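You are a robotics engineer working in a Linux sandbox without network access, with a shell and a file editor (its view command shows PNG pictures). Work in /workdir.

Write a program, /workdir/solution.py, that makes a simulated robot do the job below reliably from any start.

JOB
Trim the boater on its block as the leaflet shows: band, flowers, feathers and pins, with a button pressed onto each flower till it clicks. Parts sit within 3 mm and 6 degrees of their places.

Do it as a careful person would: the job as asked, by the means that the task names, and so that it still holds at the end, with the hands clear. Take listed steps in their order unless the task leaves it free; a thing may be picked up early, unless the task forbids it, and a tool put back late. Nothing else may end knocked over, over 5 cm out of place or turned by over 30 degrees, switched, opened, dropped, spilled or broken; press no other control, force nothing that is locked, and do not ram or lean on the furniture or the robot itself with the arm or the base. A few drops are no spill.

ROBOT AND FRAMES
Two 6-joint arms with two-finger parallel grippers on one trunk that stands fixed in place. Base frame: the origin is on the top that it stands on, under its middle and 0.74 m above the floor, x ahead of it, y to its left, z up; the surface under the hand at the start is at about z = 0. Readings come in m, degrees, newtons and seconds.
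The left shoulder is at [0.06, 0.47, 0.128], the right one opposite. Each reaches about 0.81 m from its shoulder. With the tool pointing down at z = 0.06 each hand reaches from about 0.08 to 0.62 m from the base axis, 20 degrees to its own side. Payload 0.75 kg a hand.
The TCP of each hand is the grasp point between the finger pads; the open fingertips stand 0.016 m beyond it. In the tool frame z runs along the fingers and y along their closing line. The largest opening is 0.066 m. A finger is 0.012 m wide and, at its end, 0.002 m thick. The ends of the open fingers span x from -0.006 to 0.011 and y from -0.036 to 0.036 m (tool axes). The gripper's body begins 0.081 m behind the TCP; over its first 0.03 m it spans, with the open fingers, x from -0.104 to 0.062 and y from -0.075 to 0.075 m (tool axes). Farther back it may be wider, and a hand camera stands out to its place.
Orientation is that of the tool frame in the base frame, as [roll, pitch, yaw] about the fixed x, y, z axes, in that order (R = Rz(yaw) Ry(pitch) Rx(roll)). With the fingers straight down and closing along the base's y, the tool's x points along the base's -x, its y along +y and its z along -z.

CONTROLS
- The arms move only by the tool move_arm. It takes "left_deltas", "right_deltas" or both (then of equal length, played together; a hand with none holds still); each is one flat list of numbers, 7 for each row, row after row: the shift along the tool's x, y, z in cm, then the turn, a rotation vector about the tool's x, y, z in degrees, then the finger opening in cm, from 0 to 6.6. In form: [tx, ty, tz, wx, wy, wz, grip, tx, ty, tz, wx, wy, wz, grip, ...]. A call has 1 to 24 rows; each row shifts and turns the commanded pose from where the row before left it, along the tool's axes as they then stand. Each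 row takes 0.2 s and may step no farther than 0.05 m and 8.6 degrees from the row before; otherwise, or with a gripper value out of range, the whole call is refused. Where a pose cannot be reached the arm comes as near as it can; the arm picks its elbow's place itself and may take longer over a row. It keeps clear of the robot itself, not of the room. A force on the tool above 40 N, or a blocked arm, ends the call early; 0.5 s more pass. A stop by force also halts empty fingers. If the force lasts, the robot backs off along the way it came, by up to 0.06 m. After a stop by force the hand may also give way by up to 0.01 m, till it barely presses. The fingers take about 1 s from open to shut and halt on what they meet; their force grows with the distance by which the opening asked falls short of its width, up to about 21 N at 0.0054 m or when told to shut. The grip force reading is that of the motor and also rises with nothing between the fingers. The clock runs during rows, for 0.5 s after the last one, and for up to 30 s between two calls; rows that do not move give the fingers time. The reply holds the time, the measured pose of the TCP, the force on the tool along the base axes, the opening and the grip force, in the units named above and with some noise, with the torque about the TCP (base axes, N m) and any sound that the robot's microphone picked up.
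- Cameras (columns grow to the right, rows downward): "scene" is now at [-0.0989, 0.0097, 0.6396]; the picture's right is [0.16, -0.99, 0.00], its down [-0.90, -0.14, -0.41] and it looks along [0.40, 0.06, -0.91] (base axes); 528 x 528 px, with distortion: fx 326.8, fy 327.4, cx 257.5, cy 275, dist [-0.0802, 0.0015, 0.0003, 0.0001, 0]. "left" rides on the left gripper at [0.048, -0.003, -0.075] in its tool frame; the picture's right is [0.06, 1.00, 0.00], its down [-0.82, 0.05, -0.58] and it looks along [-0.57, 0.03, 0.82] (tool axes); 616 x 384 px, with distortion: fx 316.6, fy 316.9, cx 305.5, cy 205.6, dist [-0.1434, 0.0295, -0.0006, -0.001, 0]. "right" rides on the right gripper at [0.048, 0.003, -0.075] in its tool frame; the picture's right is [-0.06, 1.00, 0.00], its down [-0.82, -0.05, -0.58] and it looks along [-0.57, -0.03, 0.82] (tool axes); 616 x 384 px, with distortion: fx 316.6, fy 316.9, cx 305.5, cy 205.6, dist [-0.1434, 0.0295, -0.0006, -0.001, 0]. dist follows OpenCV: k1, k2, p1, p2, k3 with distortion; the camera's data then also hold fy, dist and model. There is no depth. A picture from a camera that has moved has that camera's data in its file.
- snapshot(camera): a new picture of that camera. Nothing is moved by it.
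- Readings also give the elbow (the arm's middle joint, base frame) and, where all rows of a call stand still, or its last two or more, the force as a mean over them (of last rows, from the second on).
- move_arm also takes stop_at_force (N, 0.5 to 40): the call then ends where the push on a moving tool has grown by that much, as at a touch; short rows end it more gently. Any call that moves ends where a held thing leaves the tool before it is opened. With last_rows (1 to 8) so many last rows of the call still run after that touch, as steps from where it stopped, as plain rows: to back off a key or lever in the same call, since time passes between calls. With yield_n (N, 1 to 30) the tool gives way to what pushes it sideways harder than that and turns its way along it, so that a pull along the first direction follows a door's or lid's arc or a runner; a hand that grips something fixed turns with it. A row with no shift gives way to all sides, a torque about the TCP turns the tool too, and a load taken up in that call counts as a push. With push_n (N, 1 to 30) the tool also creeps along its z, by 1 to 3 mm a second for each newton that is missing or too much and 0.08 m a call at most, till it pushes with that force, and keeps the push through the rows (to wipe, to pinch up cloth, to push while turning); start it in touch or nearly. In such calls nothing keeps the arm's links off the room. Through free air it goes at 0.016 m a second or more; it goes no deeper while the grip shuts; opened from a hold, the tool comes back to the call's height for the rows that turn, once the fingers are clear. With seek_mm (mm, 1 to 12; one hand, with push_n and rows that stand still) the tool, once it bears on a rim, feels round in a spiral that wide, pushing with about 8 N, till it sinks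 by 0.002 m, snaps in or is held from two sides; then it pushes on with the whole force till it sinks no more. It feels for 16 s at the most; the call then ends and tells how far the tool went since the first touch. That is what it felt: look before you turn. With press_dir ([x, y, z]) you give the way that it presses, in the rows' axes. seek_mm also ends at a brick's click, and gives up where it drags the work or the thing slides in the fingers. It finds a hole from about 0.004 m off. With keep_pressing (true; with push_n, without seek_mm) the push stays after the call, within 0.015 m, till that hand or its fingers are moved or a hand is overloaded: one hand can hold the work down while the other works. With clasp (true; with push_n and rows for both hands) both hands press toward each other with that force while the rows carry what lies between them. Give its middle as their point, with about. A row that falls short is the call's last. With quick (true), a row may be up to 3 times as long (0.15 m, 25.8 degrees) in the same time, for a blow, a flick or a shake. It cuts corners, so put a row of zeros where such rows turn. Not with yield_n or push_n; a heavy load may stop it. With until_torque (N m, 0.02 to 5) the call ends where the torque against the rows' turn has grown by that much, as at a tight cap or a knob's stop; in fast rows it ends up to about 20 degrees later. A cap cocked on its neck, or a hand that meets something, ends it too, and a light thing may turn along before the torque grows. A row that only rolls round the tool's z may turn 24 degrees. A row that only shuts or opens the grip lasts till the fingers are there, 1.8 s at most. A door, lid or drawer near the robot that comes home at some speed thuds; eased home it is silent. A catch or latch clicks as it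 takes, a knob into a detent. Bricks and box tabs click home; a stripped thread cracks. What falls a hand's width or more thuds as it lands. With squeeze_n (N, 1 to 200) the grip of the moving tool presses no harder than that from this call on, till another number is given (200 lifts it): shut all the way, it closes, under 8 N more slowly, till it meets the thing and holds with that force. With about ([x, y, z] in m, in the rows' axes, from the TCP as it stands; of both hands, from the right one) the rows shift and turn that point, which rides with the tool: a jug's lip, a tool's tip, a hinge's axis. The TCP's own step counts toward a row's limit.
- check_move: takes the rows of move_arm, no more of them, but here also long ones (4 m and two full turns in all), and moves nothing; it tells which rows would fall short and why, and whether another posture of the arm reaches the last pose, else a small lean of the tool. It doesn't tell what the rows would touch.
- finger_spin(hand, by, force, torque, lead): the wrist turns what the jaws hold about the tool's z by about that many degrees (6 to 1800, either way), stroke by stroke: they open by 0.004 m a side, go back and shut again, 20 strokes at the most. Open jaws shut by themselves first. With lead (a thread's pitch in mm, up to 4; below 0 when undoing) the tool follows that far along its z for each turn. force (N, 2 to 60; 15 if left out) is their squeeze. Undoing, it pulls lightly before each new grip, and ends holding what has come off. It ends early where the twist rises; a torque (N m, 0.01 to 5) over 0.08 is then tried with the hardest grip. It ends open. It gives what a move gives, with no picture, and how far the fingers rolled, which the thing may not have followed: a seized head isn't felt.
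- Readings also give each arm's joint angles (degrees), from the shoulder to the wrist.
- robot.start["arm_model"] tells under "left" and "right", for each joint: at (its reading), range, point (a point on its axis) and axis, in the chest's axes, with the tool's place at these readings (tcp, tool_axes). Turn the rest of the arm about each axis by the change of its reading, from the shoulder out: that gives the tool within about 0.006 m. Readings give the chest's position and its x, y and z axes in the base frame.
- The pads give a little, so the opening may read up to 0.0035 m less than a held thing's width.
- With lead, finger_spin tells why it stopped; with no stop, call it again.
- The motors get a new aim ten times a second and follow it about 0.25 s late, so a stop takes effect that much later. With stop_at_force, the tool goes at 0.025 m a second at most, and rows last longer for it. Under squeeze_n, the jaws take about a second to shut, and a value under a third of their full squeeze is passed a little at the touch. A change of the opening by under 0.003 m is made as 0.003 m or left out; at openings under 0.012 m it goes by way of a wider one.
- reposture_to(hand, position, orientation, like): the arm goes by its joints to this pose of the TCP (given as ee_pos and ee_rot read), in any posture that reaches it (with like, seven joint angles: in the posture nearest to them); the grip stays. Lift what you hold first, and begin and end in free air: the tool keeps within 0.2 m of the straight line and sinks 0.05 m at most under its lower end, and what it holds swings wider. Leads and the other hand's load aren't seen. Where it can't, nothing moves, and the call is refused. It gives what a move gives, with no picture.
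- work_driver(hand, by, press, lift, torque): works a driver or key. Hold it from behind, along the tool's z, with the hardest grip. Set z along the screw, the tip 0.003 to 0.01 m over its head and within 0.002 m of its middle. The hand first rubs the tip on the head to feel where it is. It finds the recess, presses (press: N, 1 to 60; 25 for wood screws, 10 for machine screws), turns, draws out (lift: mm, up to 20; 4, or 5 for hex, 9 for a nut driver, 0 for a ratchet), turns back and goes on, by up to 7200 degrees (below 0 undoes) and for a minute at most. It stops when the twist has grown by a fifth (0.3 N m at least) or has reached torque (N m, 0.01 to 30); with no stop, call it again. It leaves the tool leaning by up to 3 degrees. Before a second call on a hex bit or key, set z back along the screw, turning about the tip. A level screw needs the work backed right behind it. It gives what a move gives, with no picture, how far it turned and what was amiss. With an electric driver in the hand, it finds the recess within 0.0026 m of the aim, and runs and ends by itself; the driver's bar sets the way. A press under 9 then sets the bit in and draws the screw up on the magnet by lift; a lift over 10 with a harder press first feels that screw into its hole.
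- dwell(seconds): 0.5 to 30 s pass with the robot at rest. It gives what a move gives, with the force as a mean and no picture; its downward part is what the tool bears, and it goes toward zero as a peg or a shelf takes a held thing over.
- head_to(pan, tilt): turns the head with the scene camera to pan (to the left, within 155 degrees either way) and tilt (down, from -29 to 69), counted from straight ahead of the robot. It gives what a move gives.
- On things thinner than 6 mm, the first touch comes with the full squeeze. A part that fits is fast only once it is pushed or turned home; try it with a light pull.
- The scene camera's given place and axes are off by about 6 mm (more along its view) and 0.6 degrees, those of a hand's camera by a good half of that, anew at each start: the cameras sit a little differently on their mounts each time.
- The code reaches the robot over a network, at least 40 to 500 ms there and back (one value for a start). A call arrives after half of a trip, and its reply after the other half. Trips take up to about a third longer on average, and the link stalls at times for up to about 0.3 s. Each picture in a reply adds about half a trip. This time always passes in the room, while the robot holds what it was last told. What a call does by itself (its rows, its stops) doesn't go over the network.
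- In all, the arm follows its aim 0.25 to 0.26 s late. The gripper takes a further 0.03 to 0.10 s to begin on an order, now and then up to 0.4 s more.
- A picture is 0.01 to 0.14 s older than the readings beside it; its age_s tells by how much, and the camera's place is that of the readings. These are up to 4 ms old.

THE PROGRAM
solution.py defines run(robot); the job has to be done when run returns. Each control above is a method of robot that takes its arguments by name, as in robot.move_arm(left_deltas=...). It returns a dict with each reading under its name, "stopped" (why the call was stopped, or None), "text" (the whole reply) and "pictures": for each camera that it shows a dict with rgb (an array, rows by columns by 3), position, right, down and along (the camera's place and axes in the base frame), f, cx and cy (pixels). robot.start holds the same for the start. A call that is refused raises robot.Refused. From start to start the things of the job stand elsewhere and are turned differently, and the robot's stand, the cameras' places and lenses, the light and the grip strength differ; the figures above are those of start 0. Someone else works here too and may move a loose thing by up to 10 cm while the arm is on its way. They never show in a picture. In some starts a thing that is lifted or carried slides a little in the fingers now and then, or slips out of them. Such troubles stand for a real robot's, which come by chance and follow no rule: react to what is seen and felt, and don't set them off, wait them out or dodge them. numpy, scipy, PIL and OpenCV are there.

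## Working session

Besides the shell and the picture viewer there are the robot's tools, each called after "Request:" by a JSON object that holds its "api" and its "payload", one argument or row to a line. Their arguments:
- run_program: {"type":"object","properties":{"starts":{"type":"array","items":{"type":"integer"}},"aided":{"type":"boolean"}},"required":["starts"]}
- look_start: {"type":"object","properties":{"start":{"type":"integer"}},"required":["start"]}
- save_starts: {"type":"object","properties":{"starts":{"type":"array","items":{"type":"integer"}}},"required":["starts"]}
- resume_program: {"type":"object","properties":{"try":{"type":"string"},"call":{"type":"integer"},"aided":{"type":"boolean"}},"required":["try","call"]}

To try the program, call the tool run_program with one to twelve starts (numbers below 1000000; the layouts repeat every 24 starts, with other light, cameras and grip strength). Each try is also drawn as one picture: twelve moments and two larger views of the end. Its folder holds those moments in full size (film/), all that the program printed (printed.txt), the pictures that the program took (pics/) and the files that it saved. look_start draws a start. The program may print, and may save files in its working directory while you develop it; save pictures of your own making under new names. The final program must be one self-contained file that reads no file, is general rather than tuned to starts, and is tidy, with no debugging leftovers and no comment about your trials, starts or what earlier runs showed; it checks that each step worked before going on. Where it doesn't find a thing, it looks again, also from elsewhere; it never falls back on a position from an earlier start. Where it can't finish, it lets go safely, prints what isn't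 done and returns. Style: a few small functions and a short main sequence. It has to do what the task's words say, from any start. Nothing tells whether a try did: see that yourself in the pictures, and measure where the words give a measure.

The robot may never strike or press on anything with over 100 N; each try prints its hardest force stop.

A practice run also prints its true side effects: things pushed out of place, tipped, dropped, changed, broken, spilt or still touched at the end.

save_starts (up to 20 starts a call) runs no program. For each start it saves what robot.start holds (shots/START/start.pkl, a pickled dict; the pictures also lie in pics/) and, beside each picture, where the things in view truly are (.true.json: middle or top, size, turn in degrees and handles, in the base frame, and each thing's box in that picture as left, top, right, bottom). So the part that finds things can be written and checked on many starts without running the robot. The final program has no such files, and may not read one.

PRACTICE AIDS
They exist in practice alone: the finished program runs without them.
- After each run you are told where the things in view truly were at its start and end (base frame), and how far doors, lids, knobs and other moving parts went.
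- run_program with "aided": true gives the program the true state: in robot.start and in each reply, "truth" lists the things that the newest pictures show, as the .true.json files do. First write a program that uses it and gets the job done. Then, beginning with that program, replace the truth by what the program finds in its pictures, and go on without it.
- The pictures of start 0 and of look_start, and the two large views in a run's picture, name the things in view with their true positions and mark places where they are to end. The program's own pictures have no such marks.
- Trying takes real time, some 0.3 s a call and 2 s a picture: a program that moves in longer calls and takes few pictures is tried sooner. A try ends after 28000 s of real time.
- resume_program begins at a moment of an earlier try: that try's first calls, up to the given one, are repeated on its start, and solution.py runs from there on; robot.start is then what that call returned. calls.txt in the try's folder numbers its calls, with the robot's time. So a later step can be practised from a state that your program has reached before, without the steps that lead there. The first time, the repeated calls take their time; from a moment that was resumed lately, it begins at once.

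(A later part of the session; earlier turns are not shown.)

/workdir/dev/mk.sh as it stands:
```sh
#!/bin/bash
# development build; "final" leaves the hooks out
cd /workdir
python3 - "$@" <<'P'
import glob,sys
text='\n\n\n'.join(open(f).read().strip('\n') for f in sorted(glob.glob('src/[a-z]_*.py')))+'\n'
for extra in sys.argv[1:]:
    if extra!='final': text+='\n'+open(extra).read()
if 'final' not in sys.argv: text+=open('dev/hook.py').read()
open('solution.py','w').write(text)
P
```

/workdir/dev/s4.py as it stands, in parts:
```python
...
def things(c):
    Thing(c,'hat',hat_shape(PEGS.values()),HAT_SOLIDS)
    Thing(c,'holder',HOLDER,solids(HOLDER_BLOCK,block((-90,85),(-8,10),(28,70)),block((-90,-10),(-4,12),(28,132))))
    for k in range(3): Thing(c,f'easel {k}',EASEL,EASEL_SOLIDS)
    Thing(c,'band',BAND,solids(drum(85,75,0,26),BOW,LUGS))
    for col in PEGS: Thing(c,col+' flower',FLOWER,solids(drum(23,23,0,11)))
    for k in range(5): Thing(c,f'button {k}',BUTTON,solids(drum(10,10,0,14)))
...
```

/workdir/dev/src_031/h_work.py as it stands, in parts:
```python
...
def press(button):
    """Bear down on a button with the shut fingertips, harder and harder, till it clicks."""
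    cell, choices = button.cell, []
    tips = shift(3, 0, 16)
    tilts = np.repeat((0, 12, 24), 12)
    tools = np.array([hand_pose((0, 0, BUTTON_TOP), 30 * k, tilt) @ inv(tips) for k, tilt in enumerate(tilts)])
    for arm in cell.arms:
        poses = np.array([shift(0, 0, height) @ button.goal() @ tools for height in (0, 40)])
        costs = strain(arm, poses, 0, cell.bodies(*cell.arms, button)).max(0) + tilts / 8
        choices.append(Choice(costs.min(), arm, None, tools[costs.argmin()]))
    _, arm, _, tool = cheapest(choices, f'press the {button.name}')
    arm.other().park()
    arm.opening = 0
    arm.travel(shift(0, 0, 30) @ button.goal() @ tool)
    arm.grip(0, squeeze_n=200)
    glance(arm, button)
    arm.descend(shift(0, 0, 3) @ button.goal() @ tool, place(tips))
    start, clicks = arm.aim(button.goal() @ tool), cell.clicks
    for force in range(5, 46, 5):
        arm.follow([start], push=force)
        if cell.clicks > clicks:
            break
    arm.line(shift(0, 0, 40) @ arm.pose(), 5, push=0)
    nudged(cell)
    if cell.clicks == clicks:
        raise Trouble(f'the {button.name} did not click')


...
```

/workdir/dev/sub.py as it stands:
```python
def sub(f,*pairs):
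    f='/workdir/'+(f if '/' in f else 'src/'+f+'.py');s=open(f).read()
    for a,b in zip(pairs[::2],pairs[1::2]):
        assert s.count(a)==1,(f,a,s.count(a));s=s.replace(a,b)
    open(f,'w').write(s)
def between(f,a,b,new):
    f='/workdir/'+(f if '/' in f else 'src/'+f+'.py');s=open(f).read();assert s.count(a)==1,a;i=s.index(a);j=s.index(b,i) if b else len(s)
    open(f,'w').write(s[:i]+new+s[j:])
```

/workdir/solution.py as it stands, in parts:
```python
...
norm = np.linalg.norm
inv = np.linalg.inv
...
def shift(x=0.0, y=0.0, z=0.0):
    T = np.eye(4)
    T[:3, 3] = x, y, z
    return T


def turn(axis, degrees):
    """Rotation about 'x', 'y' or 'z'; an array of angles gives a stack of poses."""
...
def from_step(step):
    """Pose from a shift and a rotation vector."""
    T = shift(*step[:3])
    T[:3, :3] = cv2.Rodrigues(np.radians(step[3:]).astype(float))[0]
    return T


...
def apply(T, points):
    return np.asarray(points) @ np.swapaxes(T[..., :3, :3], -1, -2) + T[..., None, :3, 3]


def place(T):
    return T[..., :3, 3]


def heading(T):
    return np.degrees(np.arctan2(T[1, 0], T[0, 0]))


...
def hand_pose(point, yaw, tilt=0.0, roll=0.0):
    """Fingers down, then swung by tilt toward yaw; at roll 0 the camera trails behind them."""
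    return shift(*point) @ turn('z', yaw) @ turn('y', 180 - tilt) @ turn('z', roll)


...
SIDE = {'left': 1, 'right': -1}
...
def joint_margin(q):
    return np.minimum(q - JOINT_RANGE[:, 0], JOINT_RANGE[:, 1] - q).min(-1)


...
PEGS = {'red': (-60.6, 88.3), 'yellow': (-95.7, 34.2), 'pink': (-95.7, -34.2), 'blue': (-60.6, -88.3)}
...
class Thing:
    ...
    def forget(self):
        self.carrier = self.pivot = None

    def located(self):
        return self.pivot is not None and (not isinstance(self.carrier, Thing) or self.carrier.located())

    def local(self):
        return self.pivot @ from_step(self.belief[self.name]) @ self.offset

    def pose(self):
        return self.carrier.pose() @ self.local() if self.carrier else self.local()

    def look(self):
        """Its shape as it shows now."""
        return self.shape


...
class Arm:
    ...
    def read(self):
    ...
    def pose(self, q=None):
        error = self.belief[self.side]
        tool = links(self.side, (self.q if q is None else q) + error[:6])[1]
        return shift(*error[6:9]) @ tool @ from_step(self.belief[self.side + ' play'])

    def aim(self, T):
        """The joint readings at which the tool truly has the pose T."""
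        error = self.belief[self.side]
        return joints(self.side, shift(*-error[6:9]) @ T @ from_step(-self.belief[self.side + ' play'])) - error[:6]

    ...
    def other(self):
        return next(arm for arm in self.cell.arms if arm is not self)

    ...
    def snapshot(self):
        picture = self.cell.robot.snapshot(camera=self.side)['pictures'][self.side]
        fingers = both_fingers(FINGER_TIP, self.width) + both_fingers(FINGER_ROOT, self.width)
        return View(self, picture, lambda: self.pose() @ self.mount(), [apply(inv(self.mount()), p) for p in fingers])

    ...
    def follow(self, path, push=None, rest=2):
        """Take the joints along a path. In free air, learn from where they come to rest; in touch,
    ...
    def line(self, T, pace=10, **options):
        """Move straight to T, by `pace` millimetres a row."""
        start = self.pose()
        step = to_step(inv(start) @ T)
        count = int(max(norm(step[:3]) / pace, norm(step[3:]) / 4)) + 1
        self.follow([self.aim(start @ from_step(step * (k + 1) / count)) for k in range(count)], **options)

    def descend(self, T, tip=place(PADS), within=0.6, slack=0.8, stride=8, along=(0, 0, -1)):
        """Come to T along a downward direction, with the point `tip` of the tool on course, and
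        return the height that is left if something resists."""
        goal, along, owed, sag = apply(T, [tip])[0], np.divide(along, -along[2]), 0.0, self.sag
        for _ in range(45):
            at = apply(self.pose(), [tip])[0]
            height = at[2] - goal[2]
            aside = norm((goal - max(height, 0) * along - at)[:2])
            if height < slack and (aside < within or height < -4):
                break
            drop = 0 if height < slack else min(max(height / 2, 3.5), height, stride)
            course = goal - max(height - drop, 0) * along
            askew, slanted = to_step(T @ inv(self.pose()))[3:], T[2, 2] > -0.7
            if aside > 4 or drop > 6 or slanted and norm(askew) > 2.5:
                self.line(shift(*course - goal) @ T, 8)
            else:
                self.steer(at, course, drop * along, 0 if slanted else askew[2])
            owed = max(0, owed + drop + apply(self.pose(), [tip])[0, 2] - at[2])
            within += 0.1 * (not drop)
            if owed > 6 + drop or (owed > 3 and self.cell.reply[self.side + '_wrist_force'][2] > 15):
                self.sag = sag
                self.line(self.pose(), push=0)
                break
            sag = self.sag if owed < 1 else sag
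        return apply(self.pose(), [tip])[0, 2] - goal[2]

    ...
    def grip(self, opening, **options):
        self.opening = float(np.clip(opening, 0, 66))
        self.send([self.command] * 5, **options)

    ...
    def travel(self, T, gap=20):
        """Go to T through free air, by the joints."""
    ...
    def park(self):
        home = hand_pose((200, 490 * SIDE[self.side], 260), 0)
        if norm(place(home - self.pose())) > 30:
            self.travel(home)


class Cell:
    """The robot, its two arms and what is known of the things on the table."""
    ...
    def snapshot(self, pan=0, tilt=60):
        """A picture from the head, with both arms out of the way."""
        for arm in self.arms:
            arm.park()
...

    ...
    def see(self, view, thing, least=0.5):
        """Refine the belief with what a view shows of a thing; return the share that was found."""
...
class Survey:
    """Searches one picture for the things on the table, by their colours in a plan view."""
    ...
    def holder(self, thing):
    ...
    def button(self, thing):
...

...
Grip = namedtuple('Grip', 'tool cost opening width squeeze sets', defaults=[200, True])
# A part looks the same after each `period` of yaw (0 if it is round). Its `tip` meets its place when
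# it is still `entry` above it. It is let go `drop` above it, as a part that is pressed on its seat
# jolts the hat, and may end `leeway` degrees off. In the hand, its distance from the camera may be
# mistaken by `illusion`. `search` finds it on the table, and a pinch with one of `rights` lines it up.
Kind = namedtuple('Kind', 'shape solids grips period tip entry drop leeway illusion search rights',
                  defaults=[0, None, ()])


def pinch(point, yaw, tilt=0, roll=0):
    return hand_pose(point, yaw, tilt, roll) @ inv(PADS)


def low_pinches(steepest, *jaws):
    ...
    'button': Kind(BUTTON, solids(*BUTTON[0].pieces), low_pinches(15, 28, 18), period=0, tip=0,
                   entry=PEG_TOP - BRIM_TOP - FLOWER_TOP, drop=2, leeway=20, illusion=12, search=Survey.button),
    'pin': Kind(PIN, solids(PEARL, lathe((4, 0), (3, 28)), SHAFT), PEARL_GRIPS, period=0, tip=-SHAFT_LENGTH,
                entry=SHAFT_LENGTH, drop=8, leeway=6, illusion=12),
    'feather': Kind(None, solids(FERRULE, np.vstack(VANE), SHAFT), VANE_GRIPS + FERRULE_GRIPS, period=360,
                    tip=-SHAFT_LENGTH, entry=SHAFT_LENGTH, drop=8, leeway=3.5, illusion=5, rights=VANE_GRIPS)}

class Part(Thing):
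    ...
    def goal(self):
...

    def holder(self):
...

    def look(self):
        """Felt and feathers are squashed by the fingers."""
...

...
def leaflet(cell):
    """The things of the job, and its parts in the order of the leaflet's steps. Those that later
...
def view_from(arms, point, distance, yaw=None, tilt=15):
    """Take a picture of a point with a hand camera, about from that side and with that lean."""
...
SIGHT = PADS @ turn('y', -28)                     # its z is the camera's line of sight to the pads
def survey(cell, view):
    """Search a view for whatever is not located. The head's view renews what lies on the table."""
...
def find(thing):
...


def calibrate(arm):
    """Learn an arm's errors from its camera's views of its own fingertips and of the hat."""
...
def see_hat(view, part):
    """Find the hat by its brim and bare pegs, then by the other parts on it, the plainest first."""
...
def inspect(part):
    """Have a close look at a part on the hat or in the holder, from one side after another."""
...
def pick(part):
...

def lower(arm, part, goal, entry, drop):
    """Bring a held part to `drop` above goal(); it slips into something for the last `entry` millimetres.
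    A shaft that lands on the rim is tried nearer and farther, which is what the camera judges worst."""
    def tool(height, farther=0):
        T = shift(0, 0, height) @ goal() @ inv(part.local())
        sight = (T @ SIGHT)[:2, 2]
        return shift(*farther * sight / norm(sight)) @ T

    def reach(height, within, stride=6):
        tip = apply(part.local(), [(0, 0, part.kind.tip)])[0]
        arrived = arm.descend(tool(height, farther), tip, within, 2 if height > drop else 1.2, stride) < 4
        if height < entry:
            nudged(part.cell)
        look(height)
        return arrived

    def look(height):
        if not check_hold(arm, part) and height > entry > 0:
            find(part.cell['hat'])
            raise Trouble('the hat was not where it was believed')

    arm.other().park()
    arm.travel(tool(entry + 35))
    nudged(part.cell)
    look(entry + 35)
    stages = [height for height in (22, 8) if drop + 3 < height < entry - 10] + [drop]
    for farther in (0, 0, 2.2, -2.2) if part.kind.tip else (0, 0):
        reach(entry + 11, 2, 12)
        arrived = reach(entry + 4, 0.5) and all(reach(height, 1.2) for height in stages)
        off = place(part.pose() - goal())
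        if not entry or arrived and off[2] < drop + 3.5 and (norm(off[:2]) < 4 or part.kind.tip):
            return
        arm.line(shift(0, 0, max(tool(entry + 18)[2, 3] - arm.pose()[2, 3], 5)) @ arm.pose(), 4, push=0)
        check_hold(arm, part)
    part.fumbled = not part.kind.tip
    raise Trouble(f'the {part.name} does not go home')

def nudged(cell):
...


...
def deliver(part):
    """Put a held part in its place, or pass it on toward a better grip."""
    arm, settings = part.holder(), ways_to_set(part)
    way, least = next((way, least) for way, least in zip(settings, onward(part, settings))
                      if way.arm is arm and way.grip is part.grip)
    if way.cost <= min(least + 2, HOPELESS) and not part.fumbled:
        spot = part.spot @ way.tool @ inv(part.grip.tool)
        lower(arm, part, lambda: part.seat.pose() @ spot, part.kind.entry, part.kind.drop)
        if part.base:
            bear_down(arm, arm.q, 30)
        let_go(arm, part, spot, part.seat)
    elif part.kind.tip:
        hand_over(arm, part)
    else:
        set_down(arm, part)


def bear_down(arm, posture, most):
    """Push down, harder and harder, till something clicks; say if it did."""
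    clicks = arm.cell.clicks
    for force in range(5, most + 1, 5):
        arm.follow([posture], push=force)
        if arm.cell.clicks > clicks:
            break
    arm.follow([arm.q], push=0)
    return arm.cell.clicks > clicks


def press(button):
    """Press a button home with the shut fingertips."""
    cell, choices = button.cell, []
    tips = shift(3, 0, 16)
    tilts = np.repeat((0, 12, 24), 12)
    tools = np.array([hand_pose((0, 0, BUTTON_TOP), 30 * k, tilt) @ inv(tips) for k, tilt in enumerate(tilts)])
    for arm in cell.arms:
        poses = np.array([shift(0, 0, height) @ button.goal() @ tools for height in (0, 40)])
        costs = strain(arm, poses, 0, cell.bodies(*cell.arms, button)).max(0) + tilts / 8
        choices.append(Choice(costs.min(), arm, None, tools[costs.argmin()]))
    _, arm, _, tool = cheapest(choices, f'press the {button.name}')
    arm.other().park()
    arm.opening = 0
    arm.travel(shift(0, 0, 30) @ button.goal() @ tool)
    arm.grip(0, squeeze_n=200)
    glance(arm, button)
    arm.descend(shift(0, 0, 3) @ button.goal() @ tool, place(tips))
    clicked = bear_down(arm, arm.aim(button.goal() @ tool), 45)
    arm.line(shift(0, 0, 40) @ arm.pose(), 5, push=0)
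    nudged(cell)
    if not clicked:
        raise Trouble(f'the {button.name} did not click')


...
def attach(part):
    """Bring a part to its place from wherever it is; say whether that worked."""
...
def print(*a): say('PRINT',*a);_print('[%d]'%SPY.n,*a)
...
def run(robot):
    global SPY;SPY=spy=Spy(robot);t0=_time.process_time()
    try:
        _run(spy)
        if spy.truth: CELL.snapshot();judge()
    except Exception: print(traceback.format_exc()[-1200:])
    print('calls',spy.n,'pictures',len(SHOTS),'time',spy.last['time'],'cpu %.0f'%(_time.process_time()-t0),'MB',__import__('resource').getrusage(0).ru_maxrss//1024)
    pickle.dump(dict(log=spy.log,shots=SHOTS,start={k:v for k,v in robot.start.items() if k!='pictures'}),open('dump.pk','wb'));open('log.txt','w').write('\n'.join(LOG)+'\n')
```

```bash
cd /workdir && python3 - <<'E'
exec(open('dev/sub.py').read())
sub('h_work','''        if part.base:
            bear_down(arm, arm.q, 30)
''','')
between('h_work','def bear_down(','    cell, choices = button.cell, []','''def press(button):
    """Bear down on a button with the shut fingertips, harder and harder, till it clicks."""
''')
sub('h_work','''    clicked = bear_down(arm, arm.aim(button.goal() @ tool), 45)
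''','''    start, clicks = arm.aim(button.goal() @ tool), cell.clicks
    for force in range(5, 46, 5):
        arm.follow([start], push=force)
        if cell.clicks > clicks:
            break
''',"    if not clicked:\n","    if cell.clicks == clicks:\n")
sub('d_arm','''slack=0.8, stride=8, along=(0, 0, -1)):
        """Come to T along a downward direction, with the point `tip` of the tool on course, and
        return the height that is left if something resists."""''','''slack=0.8, stride=8, along=(0, 0, -1), patience=10):
        """Come to T along a downward direction, with the point `tip` of the tool on course. If
        something holds it back by more than `patience`, return the height that is left."""''',
"if owed > 6 + drop or (","if owed > min(patience, 6 + drop) or (",'patience=10','patience=20')
between('h_work','def lower(','    def look(height):','''def lower(arm, part, goal, entry, drop):
    """Bring a held part to `drop` above goal(); it slips into something for the last `entry` millimetres.
    If it lands on the rim, it is lifted and tried a little aside."""
    def tool(height, aside=(0, 0)):
        T = shift(0, 0, height) @ goal() @ inv(part.local())
        sight = turn('z', heading(T @ SIGHT @ turn('y', -90)))
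        return shift(*sight[:2, :2] @ aside) @ T

    def reach(height, within, stride=6, patience=20):
        tip = apply(part.local(), [(0, 0, part.kind.tip)])[0]
        left = arm.descend(tool(height, aside), tip, within, 2 if height > drop else 1.2, stride, patience=patience)
        if height < entry:
            nudged(part.cell)
        look(height)
        return left < 4

''')
sub('h_work',"    for farther in (0, 0, 2.2, -2.2) if part.kind.tip else (0, 0):","    for *aside, patience in part.kind.tries:",
"all(reach(height, 1.2) for height in stages)","all(reach(height, 1.2, 6, patience) for height in stages)")
between('f_parts','# A part looks the same','def pinch(','''# A part looks the same after each `period` of yaw (0 if it is round). Its `tip` meets its place when
# it is still `entry` above it. It is let go `drop` above it, as a part that is pressed on its seat
# jolts the hat, and may end `leeway` degrees off. In the hand, its distance from the camera may be
# mistaken by `illusion`. Each of its `tries` is an offset along and across the camera's sight, and
# how far the hand may be held back. `search` finds it on the table; `rights` are pinches that line it up.
Kind = namedtuple('Kind', 'shape solids grips period tip entry drop leeway illusion tries search rights',
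                  defaults=[0, [(0, 0, 20)] * 2, None, ()])
BUTTON_TRIES = [(0, 0, 2.6), (-1.1, 0, 2.6), (1.1, 0, 2.6), (0, 1.1, 2.6), (0, -1.1, 2.6), (0, 0, 20)]
SHAFT_TRIES = [(0, 0, 20), (0, 0, 20), (2.2, 0, 20), (-2.2, 0, 20)]


''')
sub('f_parts',"illusion=12, search=Survey.button","illusion=12, tries=BUTTON_TRIES, search=Survey.button",
"leeway=6, illusion=12)","leeway=6, illusion=12, tries=SHAFT_TRIES)","illusion=5, rights","illusion=5, tries=SHAFT_TRIES, rights")
E
cat > dev/m3.py <<'E'

# scatter parts over the hat and the table on purpose, and keep views of them
def run(robot):
    import pickle
    cell = Cell(robot);parts = leaflet(cell);find(cell['hat'])
    for arm in cell.arms[::-1]: calibrate(arm)
    survey(cell, cell.snapshot())
    rng=np.random.default_rng(int(abs(robot.start['pictures']['scene']['position'][0])*1e6)+int(robot.start['pictures']['scene']['rgb'].sum()%1000))
    hat=cell['hat'];strays=[];keep=[]
    def spill(p,near):
        try:
            if not p.located(): find(p)
            if p.carrier: inspect(p)
            pick(p);arm=p.holder();arm.other().park()
            for k in range(30):
                a=rng.uniform(90,270);r=rng.uniform(*near)
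                T=shift(*place(hat.pose()))@turn('z',a)@shift(r,0,(115 if r<110 else 75)-p.kind.tip)
                W=arm.pose(arm.aim(hand_pose(place(T),-SIDE[arm.side]*rng.uniform(20,90),0)))
                R=from_step(np.r_[0,0,0,rng.normal(0,4 if p.name=='band' else 12,2),0])@shift(*-place(W))@W@turn('y',0)
                T=shift(*place(T))@R@shift(*-place(p.local()))
                if joint_margin(arm.aim(T))<5: continue
                try: arm.travel(T);break
                except Trouble: pass
            arm.grip(66 if p.name=='band' else arm.width+14);p.drop=place(p.pose());p.forget();strays.append(p)
            arm.line(shift(0,0,40)@arm.pose())
        except Trouble as t: print('spill',p.name,t)
    def store(v,what):
        keep.append(dict(n=SPY.n,what=what,reply={k:x for k,x in cell.reply.items() if k not in('pictures','text')},truth=SPY.truth,
            poses={t.name:t.pose() for t in cell.things.values() if t.located()},errors={a.side:a.belief[a.side] for a in cell.arms},drops={p.name:p.drop for p in strays}))
    if rng.random()<0.35: spill(cell['band'],(25,150))
    else: attach(cell['band'])
    names=[f'{c} flower' for c in rng.permutation(list(PEGS))]
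    if not strays: attach(cell[names.pop()])
    for n in names[:1 if strays else 3]+["red flower's button","blue flower's button",'first pin','green feather']:
        spill(cell[n],(85,125) if rng.random()<0.7 else (150,190))
    for pan in (0,35,-35):
        v=cell.snapshot(pan);cell.see(v,hat);store(v,'head')
    truth=list(SPY.truth)
    for a in (180,260,100):
        try:
            v=view_from(cell.arms,place(hat.pose()@turn('z',a)@shift(130)),260,a+180,30);see_hat(v,strays[0]);store(v,'ring')
            truth+=[t for t in SPY.truth if t not in truth]
        except Trouble: pass
    for p in strays:
        key=p.name.replace(' flower',' felt') if p.name.endswith('flower') else p.name if 'feather' in p.name else 'hat pin' if 'pin' in p.name.split() else p.name.split()[-1]
        c=[np.array(t['centre'])*1e3 for t in truth if key in t['name'] and not any(o.located() and o.name.split()[-1]==p.name.split()[-1] and norm((place(o.pose())-np.array(t['centre'])*1e3)[:2])<8 for o in cell.things.values())]
        if not c: print('unseen',p.name);continue
        c=min(c,key=lambda x:norm(x-p.drop));inward=np.degrees(np.arctan2(*(place(hat.pose())-c)[1::-1]))
        print(p.name,c,[t['tilt'] for t in truth if norm(np.array(t['centre'])*1e3-c)<.1][:1],'%d from the drop'%norm((c-p.drop)[:2]))
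        for d,tilt in ((0,15),(60,30)):
            try:
                v=view_from(cell.arms,c+rng.normal(0,6,3),270 if p.name=='band' else 200,inward+d,tilt);see_hat(v,p);store(v,(p.name,c))
            except Trouble: pass
    pickle.dump(keep,open('strays.pk','wb'))
E
dev/mk.sh dev/m3.py && sed -i 's/if spy.truth: CELL.snapshot();judge()/pass/' solution.py && python3 -c "import solution"
```

```text
(no output)
```

Request:
{"api": "run_program", "payload": {
  "starts": [200,201,202,203,204,205,206,207,208,209],
  "aided": true
}}

```text
start 200: the program ran to its end; ended at 594 s after 273 calls; force stops 0; side effects: none; picture: runs/033_start200/film.png
truly, at the start (base frame, m): navy hat band middle [0.234, 0.303, 0.013], turned -178.0 degrees; green feather middle [0.435, 0.479, 0.07], turned -91.0 degrees; pearl hat pin middle [0.432, 0.379, 0.038], turned -91.0 degrees; purple feather middle [0.434, 0.429, 0.07], turned -91.0 degrees; pearl hat pin middle [0.431, 0.329, 0.038], turned -91.0 degrees; red felt flower middle [0.151, 0.044, 0.006], turned -127.0 degrees; yellow felt flower middle [0.116, -0.21, 0.006], turned 134.0 degrees; pink felt flower middle [0.194, -0.261, 0.006], turned 4.0 degrees; blue felt flower middle [0.107, -0.095, 0.006], turned -87.0 degrees; gilt press button middle [0.466, -0.246, 0.007], turned -162.0 degrees; gilt press button middle [0.245, -0.133, 0.007], turned -64.0 degrees; gilt press button middle [0.375, -0.089, 0.007], turned -58.0 degrees; gilt press button middle [0.293, -0.145, 0.007], turned 130.0 degrees; plain boater middle [0.342, 0.07, 0.055], turned -90.0 degrees; leaflet middle [0.592, -0.115, 0.133], turned -90.0 degrees; short brim piece middle [0.34, -0.34, 0.012], turned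 90.0 degrees
truly, at the end (base frame, m): navy hat band middle [0.342, 0.067, 0.038], turned -90.0 degrees; green feather middle [0.435, 0.479, 0.07], turned -91.0 degrees; pearl hat pin middle [0.245, 0.074, 0.031], turned -125.0 degrees; purple feather middle [0.434, 0.429, 0.07], turned -91.0 degrees; pearl hat pin middle [0.43, 0.329, 0.038], turned -91.0 degrees; red felt flower middle [0.246, 0.01, 0.031], turned -25.0 degrees; yellow felt flower middle [0.222, 0.05, 0.031], turned 157.0 degrees; pink felt flower middle [0.22, -0.052, 0.006], turned -25.0 degrees; blue felt flower middle [0.281, -0.018, 0.031], turned -89.0 degrees; gilt press button middle [0.466, -0.246, 0.007], turned -162.0 degrees; gilt press button middle [0.31, -0.014, 0.038], turned -13.0 degrees; gilt press button middle [0.375, -0.089, 0.007], turned -58.0 degrees; gilt press button middle [0.279, -0.073, 0.007], turned 80.0 degrees; plain boater middle [0.342, 0.071, 0.055], turned -90.0 degrees; short brim piece middle [0.34, -0.5, 0.012], turned 90.0 degrees; long brim piece middle [0.34, -0.42, 0.012], turned 0.0 degrees
[223] spill green feather the green feather is not where it was
[239] red flower [246.  10.  31.] [0] 14 from the drop
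[245] pink flower [220. -52.   6.] [0] 16 from the drop
[249] yellow flower [222.  50.  31.] [0] 27 from the drop
[255] red flower's button [310. -14.  38.] [63] 34 from the drop
[262] blue flower's button [310. -14.  38.] [63] 22 from the drop
[266] first pin [245.  74.  31.] [86] 13 from the drop
[273] calls 273 pictures 66 time 593.7 cpu 56 MB 171

start 201: the program ran to its end; ended at 288 s after 112 calls; force stops 0; side effects: none; picture: runs/033_start201/film.png
truly, at the start (base frame, m): navy hat band middle [0.197, 0.276, 0.013], turned 138.0 degrees; green feather middle [0.375, 0.366, 0.07], turned -69.0 degrees; pearl hat pin middle [0.41, 0.272, 0.038], turned -69.0 degrees; purple feather middle [0.393, 0.319, 0.07], turned -69.0 degrees; pearl hat pin middle [0.428, 0.226, 0.038], turned -69.0 degrees; red felt flower middle [0.214, -0.352, 0.006], turned 145.0 degrees; yellow felt flower middle [0.386, -0.289, 0.006], turned -163.0 degrees; pink felt flower middle [0.299, -0.239, 0.006], turned 135.0 degrees; blue felt flower middle [0.248, -0.15, 0.006], turned -70.0 degrees; gilt press button middle [0.421, -0.349, 0.007], turned 7.0 degrees; gilt press button middle [0.1, -0.175, 0.007], turned -59.0 degrees; gilt press button middle [0.129, -0.335, 0.007], turned 10.0 degrees; gilt press button middle [0.285, -0.354, 0.007], turned 25.0 degrees; plain boater middle [0.342, -0.03, 0.055], turned -90.0 degrees; leaflet middle [0.584, -0.182, 0.133], turned -90.0 degrees; short brim piece middle [0.34, -0.44, 0.012], turned 90.0 degrees
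truly, at the end (base frame, m): navy hat band middle [0.289, 0.034, 0.072], turned 100.0 degrees; green feather middle [0.375, 0.366, 0.07], turned -69.0 degrees; pearl hat pin middle [0.41, 0.272, 0.038], turned -69.0 degrees; purple feather middle [0.393, 0.319, 0.07], turned -69.0 degrees; pearl hat pin middle [0.428, 0.226, 0.038], turned -69.0 degrees; red felt flower middle [0.214, -0.352, 0.006], turned 145.0 degrees; yellow felt flower middle [0.386, -0.289, 0.006], turned -163.0 degrees; pink felt flower middle [0.299, -0.239, 0.006], turned 135.0 degrees; blue felt flower middle [0.266, -0.121, 0.042], turned -57.0 degrees; gilt press button middle [0.304, -0.121, 0.032], turned 86.0 degrees; gilt press button middle [0.1, -0.175, 0.007], turned -59.0 degrees; gilt press button middle [0.178, -0.265, 0.007], turned 10.0 degrees; gilt press button middle [0.285, -0.354, 0.007], turned 25.0 degrees; plain boater middle [0.342, -0.031, 0.055], turned -90.0 degrees; leaflet middle [0.584, -0.182, 0.133], turned -90.0 degrees; short brim piece middle [0.34, -0.44, 0.012], turned 90.0 degrees
[61] spill red flower's button the red flower's button is not where it was
[82] spill first pin the left arm did not get there
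[85] spill green feather the left arm did not get there
[98] band [289.  34.  72.] [36] 51 from the drop
[102] blue flower [ 266. -121.   42.] [33] 14 from the drop
[108] blue flower's button [ 304. -121.   32.] [0] 24 from the drop
[112] calls 112 pictures 28 time 287.7 cpu 29 MB 174

start 202: the program ran to its end; ended at 218 s after 94 calls; force stops 0; side effects: none; picture: runs/033_start202/film.png
truly, at the start (base frame, m): navy hat band middle [0.308, 0.282, 0.013], turned 93.0 degrees; green feather middle [0.432, 0.385, 0.07], turned -90.0 degrees; pearl hat pin middle [0.43, 0.285, 0.038], turned -90.0 degrees; purple feather middle [0.432, 0.335, 0.07], turned -90.0 degrees; pearl hat pin middle [0.43, 0.235, 0.038], turned -90.0 degrees; red felt flower middle [0.167, -0.116, 0.006], turned 0.0 degrees; yellow felt flower middle [0.199, -0.275, 0.006], turned -161.0 degrees; pink felt flower middle [0.431, -0.189, 0.006], turned 13.0 degrees; blue felt flower middle [0.404, -0.279, 0.006], turned -47.0 degrees; gilt press button middle [0.248, -0.213, 0.007], turned 77.0 degrees; gilt press button middle [0.41, -0.126, 0.007], turned -71.0 degrees; gilt press button middle [0.296, -0.25, 0.007], turned 126.0 degrees; gilt press button middle [0.066, -0.047, 0.007], turned -31.0 degrees; plain boater middle [0.342, 0.02, 0.055], turned -90.0 degrees; leaflet middle [0.597, -0.131, 0.133], turned -89.0 degrees; feather holder middle [0.43, 0.31, 0.014], turned -90.0 degrees
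truly, at the end (base frame, m): navy hat band middle [0.199, 0.058, 0.03], turned -77.0 degrees; green feather middle [0.432, 0.385, 0.07], turned -90.0 degrees; pearl hat pin middle [0.43, 0.285, 0.038], turned -90.0 degrees; purple feather middle [0.432, 0.335, 0.07], turned -90.0 degrees; pearl hat pin middle [0.43, 0.235, 0.038], turned -90.0 degrees; red felt flower middle [0.167, -0.116, 0.006], turned 0.0 degrees; yellow felt flower middle [0.199, -0.275, 0.006], turned -161.0 degrees; pink felt flower middle [0.431, -0.189, 0.006], turned 13.0 degrees; blue felt flower middle [0.194, 0.025, 0.006], turned 12.0 degrees; gilt press button middle [0.257, -0.044, 0.032], turned 97.0 degrees; gilt press button middle [0.277, -0.223, 0.007], turned -154.0 degrees; gilt press button middle [0.296, -0.25, 0.007], turned 126.0 degrees; gilt press button middle [0.066, -0.047, 0.007], turned -31.0 degrees; feather holder middle [0.43, 0.31, 0.014], turned -90.0 degrees; leaflet middle [0.576, 0.31, 0.133], turned 90.0 degrees; long brim piece middle [0.34, -0.47, 0.012], turned 0.0 degrees
[94] ine 1771, in g
    out=f(*a,**k);after(out,*a,**k);return out
  File "solution.py", line 1389, in inspect
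    part.seen = at_rest(view, part, 0.6)
                ~~~~~~~^^^^^^^^^^^^^^^^^
  File "solution.py", line 1771, in g
    out=f(*a,**k);after(out,*a,**k);return out
                  ~~~~~^^^^^^^^^^^^
  File "solution.py", line 1790, in <lambda>
    wrap_(None,'at_rest',lambda o,v,p,l:say('   rest',fits(),where(p),'off',to_step(inv(p.goal())@p.pose()) if p.carrier else ''))
                                                                                        ~~~~~~^^
  File "solution.py", line 1039, in goal
    return self.seat.pose() @ self.spot
           ~~~~~~~~~~~~~~^^
  File "solution.py", line 525, in pose
    return self.carrier.pose() @ self.local() if self.carrier else self.local()
                                                                   ~~~~~~~~~~^^
  File "solution.py", line 522, in local
    return self.pivot @ from_step(self.belief[self.name]) @ self.offset
           ~~~~~~~~~~~^~~~~~~~~~~~~~~~~~~~~~~~~~~~~~~~~~~
ValueError: matmul: Input operand 0 does not have enough dimensions (has 0, gufunc core with signature (n?,k),(k,m?)->(n?,m?) requires 1)

[94] calls 94 pictures 21 time 217.4 cpu 27 MB 172

start 203: the program ran to its end; ended at 224 s after 109 calls; force stops 0; side effects: none; picture: runs/033_start203/film.png
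truly, at the start (base frame, m): navy hat band middle [0.102, 0.274, 0.013], turned -138.0 degrees; green feather middle [0.377, 0.338, 0.07], turned -89.0 degrees; pearl hat pin middle [0.377, 0.238, 0.038], turned -89.0 degrees; purple feather middle [0.378, 0.288, 0.07], turned -89.0 degrees; pearl hat pin middle [0.377, 0.188, 0.038], turned -89.0 degrees; red felt flower middle [0.145, -0.322, 0.006], turned 37.0 degrees; yellow felt flower middle [0.195, -0.182, 0.006], turned -157.0 degrees; pink felt flower middle [0.327, -0.263, 0.006], turned -76.0 degrees; blue felt flower middle [0.344, -0.346, 0.006], turned 23.0 degrees; gilt press button middle [0.318, -0.169, 0.007], turned 140.0 degrees; gilt press button middle [0.413, -0.305, 0.007], turned -137.0 degrees; gilt press button middle [0.408, -0.252, 0.007], turned 12.0 degrees; gilt press button middle [0.406, -0.421, 0.007], turned -116.0 degrees; plain boater middle [0.292, -0.03, 0.055], turned -90.0 degrees; feather holder middle [0.376, 0.263, 0.014], turned -89.0 degrees; leaflet middle [0.548, -0.206, 0.133], turned -91.0 degrees
truly, at the end (base frame, m): navy hat band middle [0.246, 0.057, 0.062], turned -124.0 degrees; green feather middle [0.377, 0.338, 0.07], turned -89.0 degrees; pearl hat pin middle [0.377, 0.238, 0.038], turned -89.0 degrees; purple feather middle [0.378, 0.288, 0.07], turned -89.0 degrees; pearl hat pin middle [0.377, 0.188, 0.038], turned -89.0 degrees; red felt flower middle [0.212, -0.105, 0.031], turned 25.0 degrees; yellow felt flower middle [0.195, -0.182, 0.006], turned -157.0 degrees; pink felt flower middle [0.327, -0.263, 0.006], turned -76.0 degrees; blue felt flower middle [0.344, -0.346, 0.006], turned 23.0 degrees; gilt press button middle [0.358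, -0.15, 0.009], turned 14.0 degrees; gilt press button middle [0.413, -0.305, 0.007], turned -137.0 degrees; gilt press button middle [0.185, -0.082, 0.032], turned 35.0 degrees; gilt press button middle [0.406, -0.421, 0.007], turned -116.0 degrees; feather holder middle [0.376, 0.263, 0.014], turned -89.0 degrees; leaflet middle [0.526, 0.26, 0.133], turned 90.0 degrees; long brim piece middle [0.29, -0.52, 0.012], turned 0.0 degrees
[109] ine 1771, in g
    out=f(*a,**k);after(out,*a,**k);return out
  File "solution.py", line 1389, in inspect
    part.seen = at_rest(view, part, 0.6)
                ~~~~~~~^^^^^^^^^^^^^^^^^
  File "solution.py", line 1771, in g
    out=f(*a,**k);after(out,*a,**k);return out
                  ~~~~~^^^^^^^^^^^^
  File "solution.py", line 1790, in <lambda>
    wrap_(None,'at_rest',lambda o,v,p,l:say('   rest',fits(),where(p),'off',to_step(inv(p.goal())@p.pose()) if p.carrier else ''))
                                                                                        ~~~~~~^^
  File "solution.py", line 1039, in goal
    return self.seat.pose() @ self.spot
           ~~~~~~~~~~~~~~^^
  File "solution.py", line 525, in pose
    return self.carrier.pose() @ self.local() if self.carrier else self.local()
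                                                                   ~~~~~~~~~~^^
  File "solution.py", line 522, in local
    return self.pivot @ from_step(self.belief[self.name]) @ self.offset
           ~~~~~~~~~~~^~~~~~~~~~~~~~~~~~~~~~~~~~~~~~~~~~~
ValueError: matmul: Input operand 0 does not have enough dimensions (has 0, gufunc core with signature (n?,k),(k,m?)->(n?,m?) requires 1)

[109] calls 109 pictures 23 time 223.7 cpu 27 MB 177

start 204: the program ran to its end; ended at 562 s after 285 calls; force stops 0; side effects: none; picture: runs/033_start204/film.png
truly, at the start (base frame, m): navy hat band middle [0.197, 0.283, 0.013], turned -104.0 degrees; green feather middle [0.413, 0.322, 0.07], turned -90.0 degrees; pearl hat pin middle [0.412, 0.222, 0.038], turned -90.0 degrees; purple feather middle [0.413, 0.272, 0.07], turned -90.0 degrees; pearl hat pin middle [0.412, 0.172, 0.038], turned -90.0 degrees; red felt flower middle [0.412, -0.287, 0.006], turned -137.0 degrees; yellow felt flower middle [0.244, -0.305, 0.006], turned 81.0 degrees; pink felt flower middle [0.147, -0.174, 0.006], turned -128.0 degrees; blue felt flower middle [0.155, -0.04, 0.006], turned -116.0 degrees; gilt press button middle [0.18, -0.109, 0.007], turned 19.0 degrees; gilt press button middle [0.536, -0.446, 0.007], turned -4.0 degrees; gilt press button middle [0.187, -0.426, 0.007], turned -79.0 degrees; gilt press button middle [0.342, -0.207, 0.007], turned 164.0 degrees; plain boater middle [0.342, -0.03, 0.055], turned -90.0 degrees; leaflet middle [0.595, -0.188, 0.133], turned -93.0 degrees; feather holder middle [0.412, 0.247, 0.014], turned -90.0 degrees
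truly, at the end (base frame, m): navy hat band middle [0.341, -0.033, 0.038], turned -90.0 degrees; green feather middle [0.367, 0.053, 0.051], turned 113.0 degrees; pearl hat pin middle [0.237, 0.091, 0.006], turned -48.0 degrees; purple feather middle [0.412, 0.272, 0.07], turned -89.0 degrees; pearl hat pin middle [0.412, 0.172, 0.038], turned -89.0 degrees; red felt flower middle [0.28, 0.059, 0.031], turned -29.0 degrees; yellow felt flower middle [0.281, -0.109, 0.044], turned -35.0 degrees; pink felt flower middle [0.247, -0.003, 0.047], turned -119.0 degrees; blue felt flower middle [0.22, 0.053, 0.006], turned -99.0 degrees; gilt press button middle [0.266, 0.023, 0.032], turned -54.0 degrees; gilt press button middle [0.281, -0.152, 0.009], turned 104.0 degrees; gilt press button middle [0.187, -0.426, 0.007], turned -79.0 degrees; gilt press button middle [0.342, -0.207, 0.007], turned 164.0 degrees; plain boater middle [0.342, -0.029, 0.055], turned -90.0 degrees; feather holder middle [0.411, 0.247, 0.014], turned -89.0 degrees; long brim piece middle [0.34, -0.52, 0.012], turned 0.0 degrees
[250] yellow flower [ 281. -109.   44.] [129] 15 from the drop
[255] pink flower [247.  -3.  47.] [52] 5 from the drop
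[261] blue flower [220.  53.   6.] [0] 2 from the drop
[265] red flower's button [266.  23.  32.] [0] 1 from the drop
[269] blue flower's button [ 281. -152.    9.] [90] 65 from the drop
[275] first pin [237.  91.   6.] [86] 11 from the drop
[281] green feather [367.  53.  51.] [116] 60 from the drop
[285] calls 285 pictures 69 time 561.4 cpu 59 MB 172

start 205: the program ran to its end; ended at 675 s after 305 calls; force stops 0; side effects: none; picture: runs/033_start205/film.png
truly, at the start (base frame, m): navy hat band middle [0.127, 0.245, 0.013], turned -68.0 degrees; green feather middle [0.356, 0.308, 0.07], turned -86.0 degrees; pearl hat pin middle [0.362, 0.208, 0.038], turned -86.0 degrees; purple feather middle [0.36, 0.258, 0.07], turned -86.0 degrees; pearl hat pin middle [0.366, 0.158, 0.038], turned -86.0 degrees; red felt flower middle [0.124, -0.158, 0.006], turned -173.0 degrees; yellow felt flower middle [0.234, -0.344, 0.006], turned -90.0 degrees; pink felt flower middle [0.188, -0.242, 0.006], turned 76.0 degrees; blue felt flower middle [0.052, -0.208, 0.006], turned 177.0 degrees; gilt press button middle [0.448, -0.001, 0.007], turned 110.0 degrees; gilt press button middle [0.392, -0.255, 0.007], turned -157.0 degrees; gilt press button middle [0.143, -0.36, 0.007], turned -22.0 degrees; gilt press button middle [0.296, -0.373, 0.007], turned -1.0 degrees; plain boater middle [0.292, -0.03, 0.055], turned -90.0 degrees; feather holder middle [0.36, 0.233, 0.014], turned -86.0 degrees; leaflet middle [0.553, -0.252, 0.133], turned -89.0 degrees
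truly, at the end (base frame, m): navy hat band middle [0.293, -0.033, 0.038], turned -90.0 degrees; green feather middle [0.216, -0.025, 0.036], turned 26.0 degrees; pearl hat pin middle [0.171, 0.144, 0.006], turned 25.0 degrees; purple feather middle [0.36, 0.258, 0.07], turned -85.0 degrees; pearl hat pin middle [0.366, 0.158, 0.038], turned -85.0 degrees; red felt flower middle [0.225, -0.122, 0.05], turned 173.0 degrees; yellow felt flower middle [0.133, -0.099, 0.006], turned -51.0 degrees; pink felt flower middle [0.214, -0.095, 0.038], turned 93.0 degrees; blue felt flower middle [0.231, -0.118, 0.031], turned 92.0 degrees; gilt press button middle [0.448, -0.001, 0.007], turned 110.0 degrees; gilt press button middle [0.196, 0.042, 0.032], turned -58.0 degrees; gilt press button middle [0.22, 0.043, 0.032], turned -62.0 degrees; plain boater middle [0.292, -0.029, 0.055], turned -90.0 degrees; short brim piece middle [0.29, -0.44, 0.012], turned 90.0 degrees; feather holder middle [0.36, 0.233, 0.014], turned -85.0 degrees; leaflet middle [0.553, -0.252, 0.133], turned -89.0 degrees
[273] yellow flower [133. -99.   6.] [0] 9 from the drop
[278] pink flower [214. -95.  38.] [19] 13 from the drop
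[282] unseen red flower
[282] red flower's button [220.  43.  32.] [0] 7 from the drop
[288] blue flower's button [196.  42.  32.] [0] 9 from the drop
[292] first pin [171. 144.   6.] [86] 128 from the drop
[296] green feather [216. -25.  36.] [83] 54 from the drop
[305] calls 305 pictures 75 time 674.4 cpu 58 MB 202

start 206: the program ran to its end; ended at 632 s after 326 calls; force stops 0; side effects: none; picture: runs/033_start206/film.png
truly, at the start (base frame, m): navy hat band middle [0.206, 0.282, 0.013], turned -21.0 degrees; green feather middle [0.38, 0.431, 0.07], turned -72.0 degrees; pearl hat pin middle [0.409, 0.335, 0.038], turned -72.0 degrees; purple feather middle [0.395, 0.383, 0.07], turned -72.0 degrees; pearl hat pin middle [0.425, 0.288, 0.038], turned -72.0 degrees; red felt flower middle [0.156, -0.123, 0.006], turned 66.0 degrees; yellow felt flower middle [0.196, -0.299, 0.006], turned 30.0 degrees; pink felt flower middle [0.309, -0.203, 0.006], turned 117.0 degrees; blue felt flower middle [0.307, -0.313, 0.006], turned 110.0 degrees; gilt press button middle [0.393, -0.152, 0.007], turned 35.0 degrees; gilt press button middle [0.384, -0.25, 0.007], turned 62.0 degrees; gilt press button middle [0.226, -0.196, 0.007], turned -20.0 degrees; gilt press button middle [0.401, -0.205, 0.007], turned -169.0 degrees; plain boater middle [0.342, 0.02, 0.055], turned -90.0 degrees; leaflet middle [0.59, -0.183, 0.133], turned -91.0 degrees; short brim piece middle [0.34, -0.39, 0.012], turned 90.0 degrees
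truly, at the end (base frame, m): navy hat band middle [0.342, 0.016, 0.038], turned -90.0 degrees; green feather middle [0.2, -0.06, 0.005], turned -158.0 degrees; pearl hat pin middle [0.185, 0.022, 0.006], turned 172.0 degrees; purple feather middle [0.395, 0.384, 0.07], turned -72.0 degrees; pearl hat pin middle [0.425, 0.288, 0.038], turned -72.0 degrees; red felt flower middle [0.34, -0.112, 0.033], turned 47.0 degrees; yellow felt flower middle [0.246, 0.054, 0.031], turned 89.0 degrees; pink felt flower middle [0.335, -0.154, 0.006], turned 67.0 degrees; blue felt flower middle [0.265, -0.05, 0.031], turned 49.0 degrees; gilt press button middle [0.393, -0.152, 0.007], turned 35.0 degrees; gilt press button middle [0.207, -0.117, 0.007], turned 87.0 degrees; gilt press button middle [0.238, -0.03, 0.032], turned -8.0 degrees; gilt press button middle [0.401, -0.205, 0.007], turned -169.0 degrees; plain boater middle [0.342, 0.02, 0.055], turned -90.0 degrees; short brim piece middle [0.34, -0.39, 0.012], turned 90.0 degrees; feather holder middle [0.401, 0.36, 0.014], turned -72.0 degrees
[288] pink flower [ 335. -154.    6.] [0] 0 from the drop
[293] blue flower [265. -50.  31.] [0] 0 from the drop
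[297] red flower [ 340. -112.   33.] [20] 16 from the drop
[301] red flower's button [238. -30.  32.] [0] 2 from the drop
[310] blue flower's button [ 207. -117.    7.] [0] 107 from the drop
[314] first pin [185.  22.   6.] [86] 10 from the drop
[320] green feather [200. -60.   5.] [88] 83 from the drop
[326] calls 326 pictures 76 time 631.4 cpu 62 MB 191

start 207: the program ran to its end; ended at 535 s after 244 calls; force stops 0; side effects: none; picture: runs/033_start207/film.png
truly, at the start (base frame, m): navy hat band middle [0.138, 0.273, 0.013], turned -167.0 degrees; green feather middle [0.424, 0.365, 0.07], turned -89.0 degrees; pearl hat pin middle [0.424, 0.265, 0.038], turned -89.0 degrees; purple feather middle [0.425, 0.315, 0.07], turned -89.0 degrees; pearl hat pin middle [0.425, 0.215, 0.038], turned -89.0 degrees; red felt flower middle [0.346, -0.28, 0.006], turned -20.0 degrees; yellow felt flower middle [0.386, -0.155, 0.006], turned -178.0 degrees; pink felt flower middle [0.189, 0.12, 0.006], turned 53.0 degrees; blue felt flower middle [0.09, -0.089, 0.006], turned 14.0 degrees; gilt press button middle [0.327, -0.188, 0.007], turned -102.0 degrees; gilt press button middle [0.181, -0.073, 0.007], turned -16.0 degrees; gilt press button middle [0.278, -0.284, 0.007], turned 3.0 degrees; gilt press button middle [0.421, -0.27, 0.007], turned 8.0 degrees; plain boater middle [0.342, 0.02, 0.055], turned -90.0 degrees; feather holder middle [0.424, 0.29, 0.014], turned -89.0 degrees; leaflet middle [0.593, -0.191, 0.133], turned -92.0 degrees
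truly, at the end (base frame, m): navy hat band middle [0.342, 0.016, 0.038], turned -90.0 degrees; green feather middle [0.253, 0.021, 0.039], turned 174.0 degrees; pearl hat pin middle [0.206, 0.052, 0.02], turned 79.0 degrees; purple feather middle [0.423, 0.315, 0.07], turned -89.0 degrees; pearl hat pin middle [0.424, 0.215, 0.038], turned -89.0 degrees; red felt flower middle [0.346, -0.28, 0.006], turned -21.0 degrees; yellow felt flower middle [0.386, -0.147, 0.006], turned 161.0 degrees; pink felt flower middle [0.245, -0.015, 0.031], turned 30.0 degrees; blue felt flower middle [0.091, -0.089, 0.006], turned 14.0 degrees; gilt press button middle [0.327, -0.188, 0.007], turned -102.0 degrees; gilt press button middle [0.181, -0.073, 0.007], turned -16.0 degrees; gilt press button middle [0.278, -0.284, 0.007], turned 3.0 degrees; gilt press button middle [0.421, -0.27, 0.007], turned 8.0 degrees; plain boater middle [0.342, 0.019, 0.055], turned -90.0 degrees; long brim piece middle [0.34, -0.47, 0.012], turned 0.0 degrees; short brim piece middle [0.34, -0.55, 0.012], turned 90.0 degrees
[125] spill red flower the fingers missed the red flower
[137] spill yellow flower the fingers missed the yellow flower
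[151] spill blue flower the fingers missed the blue flower
[163] spill red flower's button the fingers missed the red flower's button
[175] spill blue flower's button the fingers missed the blue flower's button
[236] first pin [206.  52.  20.] [121] 22 from the drop
[240] green feather [253.  21.  39.] [78] 63 from the drop
[244] calls 244 pictures 54 time 534.5 cpu 51 MB 175

start 208: the program ran to its end; ended at 198 s after 90 calls; force stops 0; side effects: ht band is still touched; picture: runs/033_start208/film.png
truly, at the start (base frame, m): navy hat band middle [0.191, 0.291, 0.013], turned 30.0 degrees; green feather middle [0.421, 0.385, 0.07], turned -90.0 degrees; pearl hat pin middle [0.42, 0.285, 0.038], turned -90.0 degrees; purple feather middle [0.421, 0.335, 0.07], turned -90.0 degrees; pearl hat pin middle [0.42, 0.235, 0.038], turned -90.0 degrees; red felt flower middle [0.192, -0.011, 0.006], turned -152.0 degrees; yellow felt flower middle [0.094, -0.294, 0.006], turned 39.0 degrees; pink felt flower middle [0.182, -0.224, 0.006], turned 63.0 degrees; blue felt flower middle [0.422, -0.291, 0.006], turned -64.0 degrees; gilt press button middle [0.432, 0.145, 0.007], turned 86.0 degrees; gilt press button middle [0.407, -0.211, 0.007], turned 167.0 degrees; gilt press button middle [0.332, -0.134, 0.007], turned 40.0 degrees; gilt press button middle [0.239, -0.167, 0.007], turned -165.0 degrees; plain boater middle [0.342, 0.02, 0.055], turned -90.0 degrees; leaflet middle [0.588, -0.153, 0.133], turned -90.0 degrees; feather holder middle [0.42, 0.31, 0.014], turned -90.0 degrees
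truly, at the end (base frame, m): navy hat band middle [0.073, -0.099, 0.038], turned -88.0 degrees; green feather middle [0.421, 0.385, 0.07], turned -90.0 degrees; pearl hat pin middle [0.42, 0.285, 0.038], turned -90.0 degrees; purple feather middle [0.421, 0.335, 0.07], turned -90.0 degrees; pearl hat pin middle [0.42, 0.235, 0.038], turned -90.0 degrees; red felt flower middle [0.189, -0.013, 0.006], turned -147.0 degrees; yellow felt flower middle [0.094, -0.294, 0.006], turned 39.0 degrees; pink felt flower middle [0.182, -0.224, 0.006], turned 63.0 degrees; blue felt flower middle [0.457, -0.224, 0.006], turned -66.0 degrees; gilt press button middle [0.319, -0.065, 0.032], turned 141.0 degrees; gilt press button middle [0.407, -0.211, 0.007], turned 167.0 degrees; gilt press button middle [0.332, -0.134, 0.007], turned 40.0 degrees; gilt press button middle [0.206, 0.017, 0.009], turned 14.0 degrees; feather holder middle [0.42, 0.31, 0.014], turned -90.0 degrees; leaflet middle [0.576, 0.31, 0.133], turned 90.0 degrees; long brim piece middle [0.34, -0.47, 0.012], turned 0.0 degrees
[47] spill blue flower the blue flower is not where it was
[90] ine 1771, in g
    out=f(*a,**k);after(out,*a,**k);return out
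  File "solution.py", line 1389, in inspect
    part.seen = at_rest(view, part, 0.6)
                ~~~~~~~^^^^^^^^^^^^^^^^^
  File "solution.py", line 1771, in g
    out=f(*a,**k);after(out,*a,**k);return out
                  ~~~~~^^^^^^^^^^^^
  File "solution.py", line 1790, in <lambda>
    wrap_(None,'at_rest',lambda o,v,p,l:say('   rest',fits(),where(p),'off',to_step(inv(p.goal())@p.pose()) if p.carrier else ''))
                                                                                        ~~~~~~^^
  File "solution.py", line 1039, in goal
    return self.seat.pose() @ self.spot
           ~~~~~~~~~~~~~~^^
  File "solution.py", line 525, in pose
    return self.carrier.pose() @ self.local() if self.carrier else self.local()
                                                                   ~~~~~~~~~~^^
  File "solution.py", line 522, in local
    return self.pivot @ from_step(self.belief[self.name]) @ self.offset
           ~~~~~~~~~~~^~~~~~~~~~~~~~~~~~~~~~~~~~~~~~~~~~~
ValueError: matmul: Input operand 0 does not have enough dimensions (has 0, gufunc core with signature (n?,k),(k,m?)->(n?,m?) requires 1)

[90] calls 90 pictures 20 time 197.8 cpu 27 MB 170

start 209: the program ran to its end; ended at 225 s after 97 calls; force stops 0; side effects: none; picture: runs/033_start209/film.png
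truly, at the start (base frame, m): navy hat band middle [0.173, 0.271, 0.013], turned -8.0 degrees; green feather middle [0.416, 0.368, 0.07], turned -84.0 degrees; pearl hat pin middle [0.426, 0.269, 0.038], turned -84.0 degrees; purple feather middle [0.421, 0.319, 0.07], turned -84.0 degrees; pearl hat pin middle [0.431, 0.219, 0.038], turned -84.0 degrees; red felt flower middle [0.444, -0.107, 0.006], turned -85.0 degrees; yellow felt flower middle [0.376, -0.308, 0.006], turned -78.0 degrees; pink felt flower middle [0.355, -0.222, 0.006], turned -28.0 degrees; blue felt flower middle [0.191, -0.043, 0.006], turned 157.0 degrees; gilt press button middle [0.458, -0.34, 0.007], turned 95.0 degrees; gilt press button middle [0.266, -0.313, 0.007], turned -59.0 degrees; gilt press button middle [0.288, -0.229, 0.007], turned -166.0 degrees; gilt press button middle [0.215, -0.1, 0.007], turned 175.0 degrees; plain boater middle [0.342, 0.02, 0.055], turned -90.0 degrees; feather holder middle [0.423, 0.294, 0.014], turned -84.0 degrees; leaflet middle [0.591, -0.161, 0.133], turned -89.0 degrees
truly, at the end (base frame, m): 
[97] ine 1771, in g
    out=f(*a,**k);after(out,*a,**k);return out
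  File "solution.py", line 1389, in inspect
    part.seen = at_rest(view, part, 0.6)
                ~~~~~~~^^^^^^^^^^^^^^^^^
  File "solution.py", line 1771, in g
    out=f(*a,**k);after(out,*a,**k);return out
                  ~~~~~^^^^^^^^^^^^
  File "solution.py", line 1790, in <lambda>
    wrap_(None,'at_rest',lambda o,v,p,l:say('   rest',fits(),where(p),'off',to_step(inv(p.goal())@p.pose()) if p.carrier else ''))
                                                                                        ~~~~~~^^
  File "solution.py", line 1039, in goal
    return self.seat.pose() @ self.spot
           ~~~~~~~~~~~~~~^^
  File "solution.py", line 525, in pose
    return self.carrier.pose() @ self.local() if self.carrier else self.local()
                                                                   ~~~~~~~~~~^^
  File "solution.py", line 522, in local
    return self.pivot @ from_step(self.belief[self.name]) @ self.offset
           ~~~~~~~~~~~^~~~~~~~~~~~~~~~~~~~~~~~~~~~~~~~~~~
ValueError: matmul: Input operand 0 does not have enough dimensions (has 0, gufunc core with signature (n?,k),(k,m?)->(n?,m?) requires 1)

[97] calls 97 pictures 21 time 224.9 cpu 26 MB 175
```

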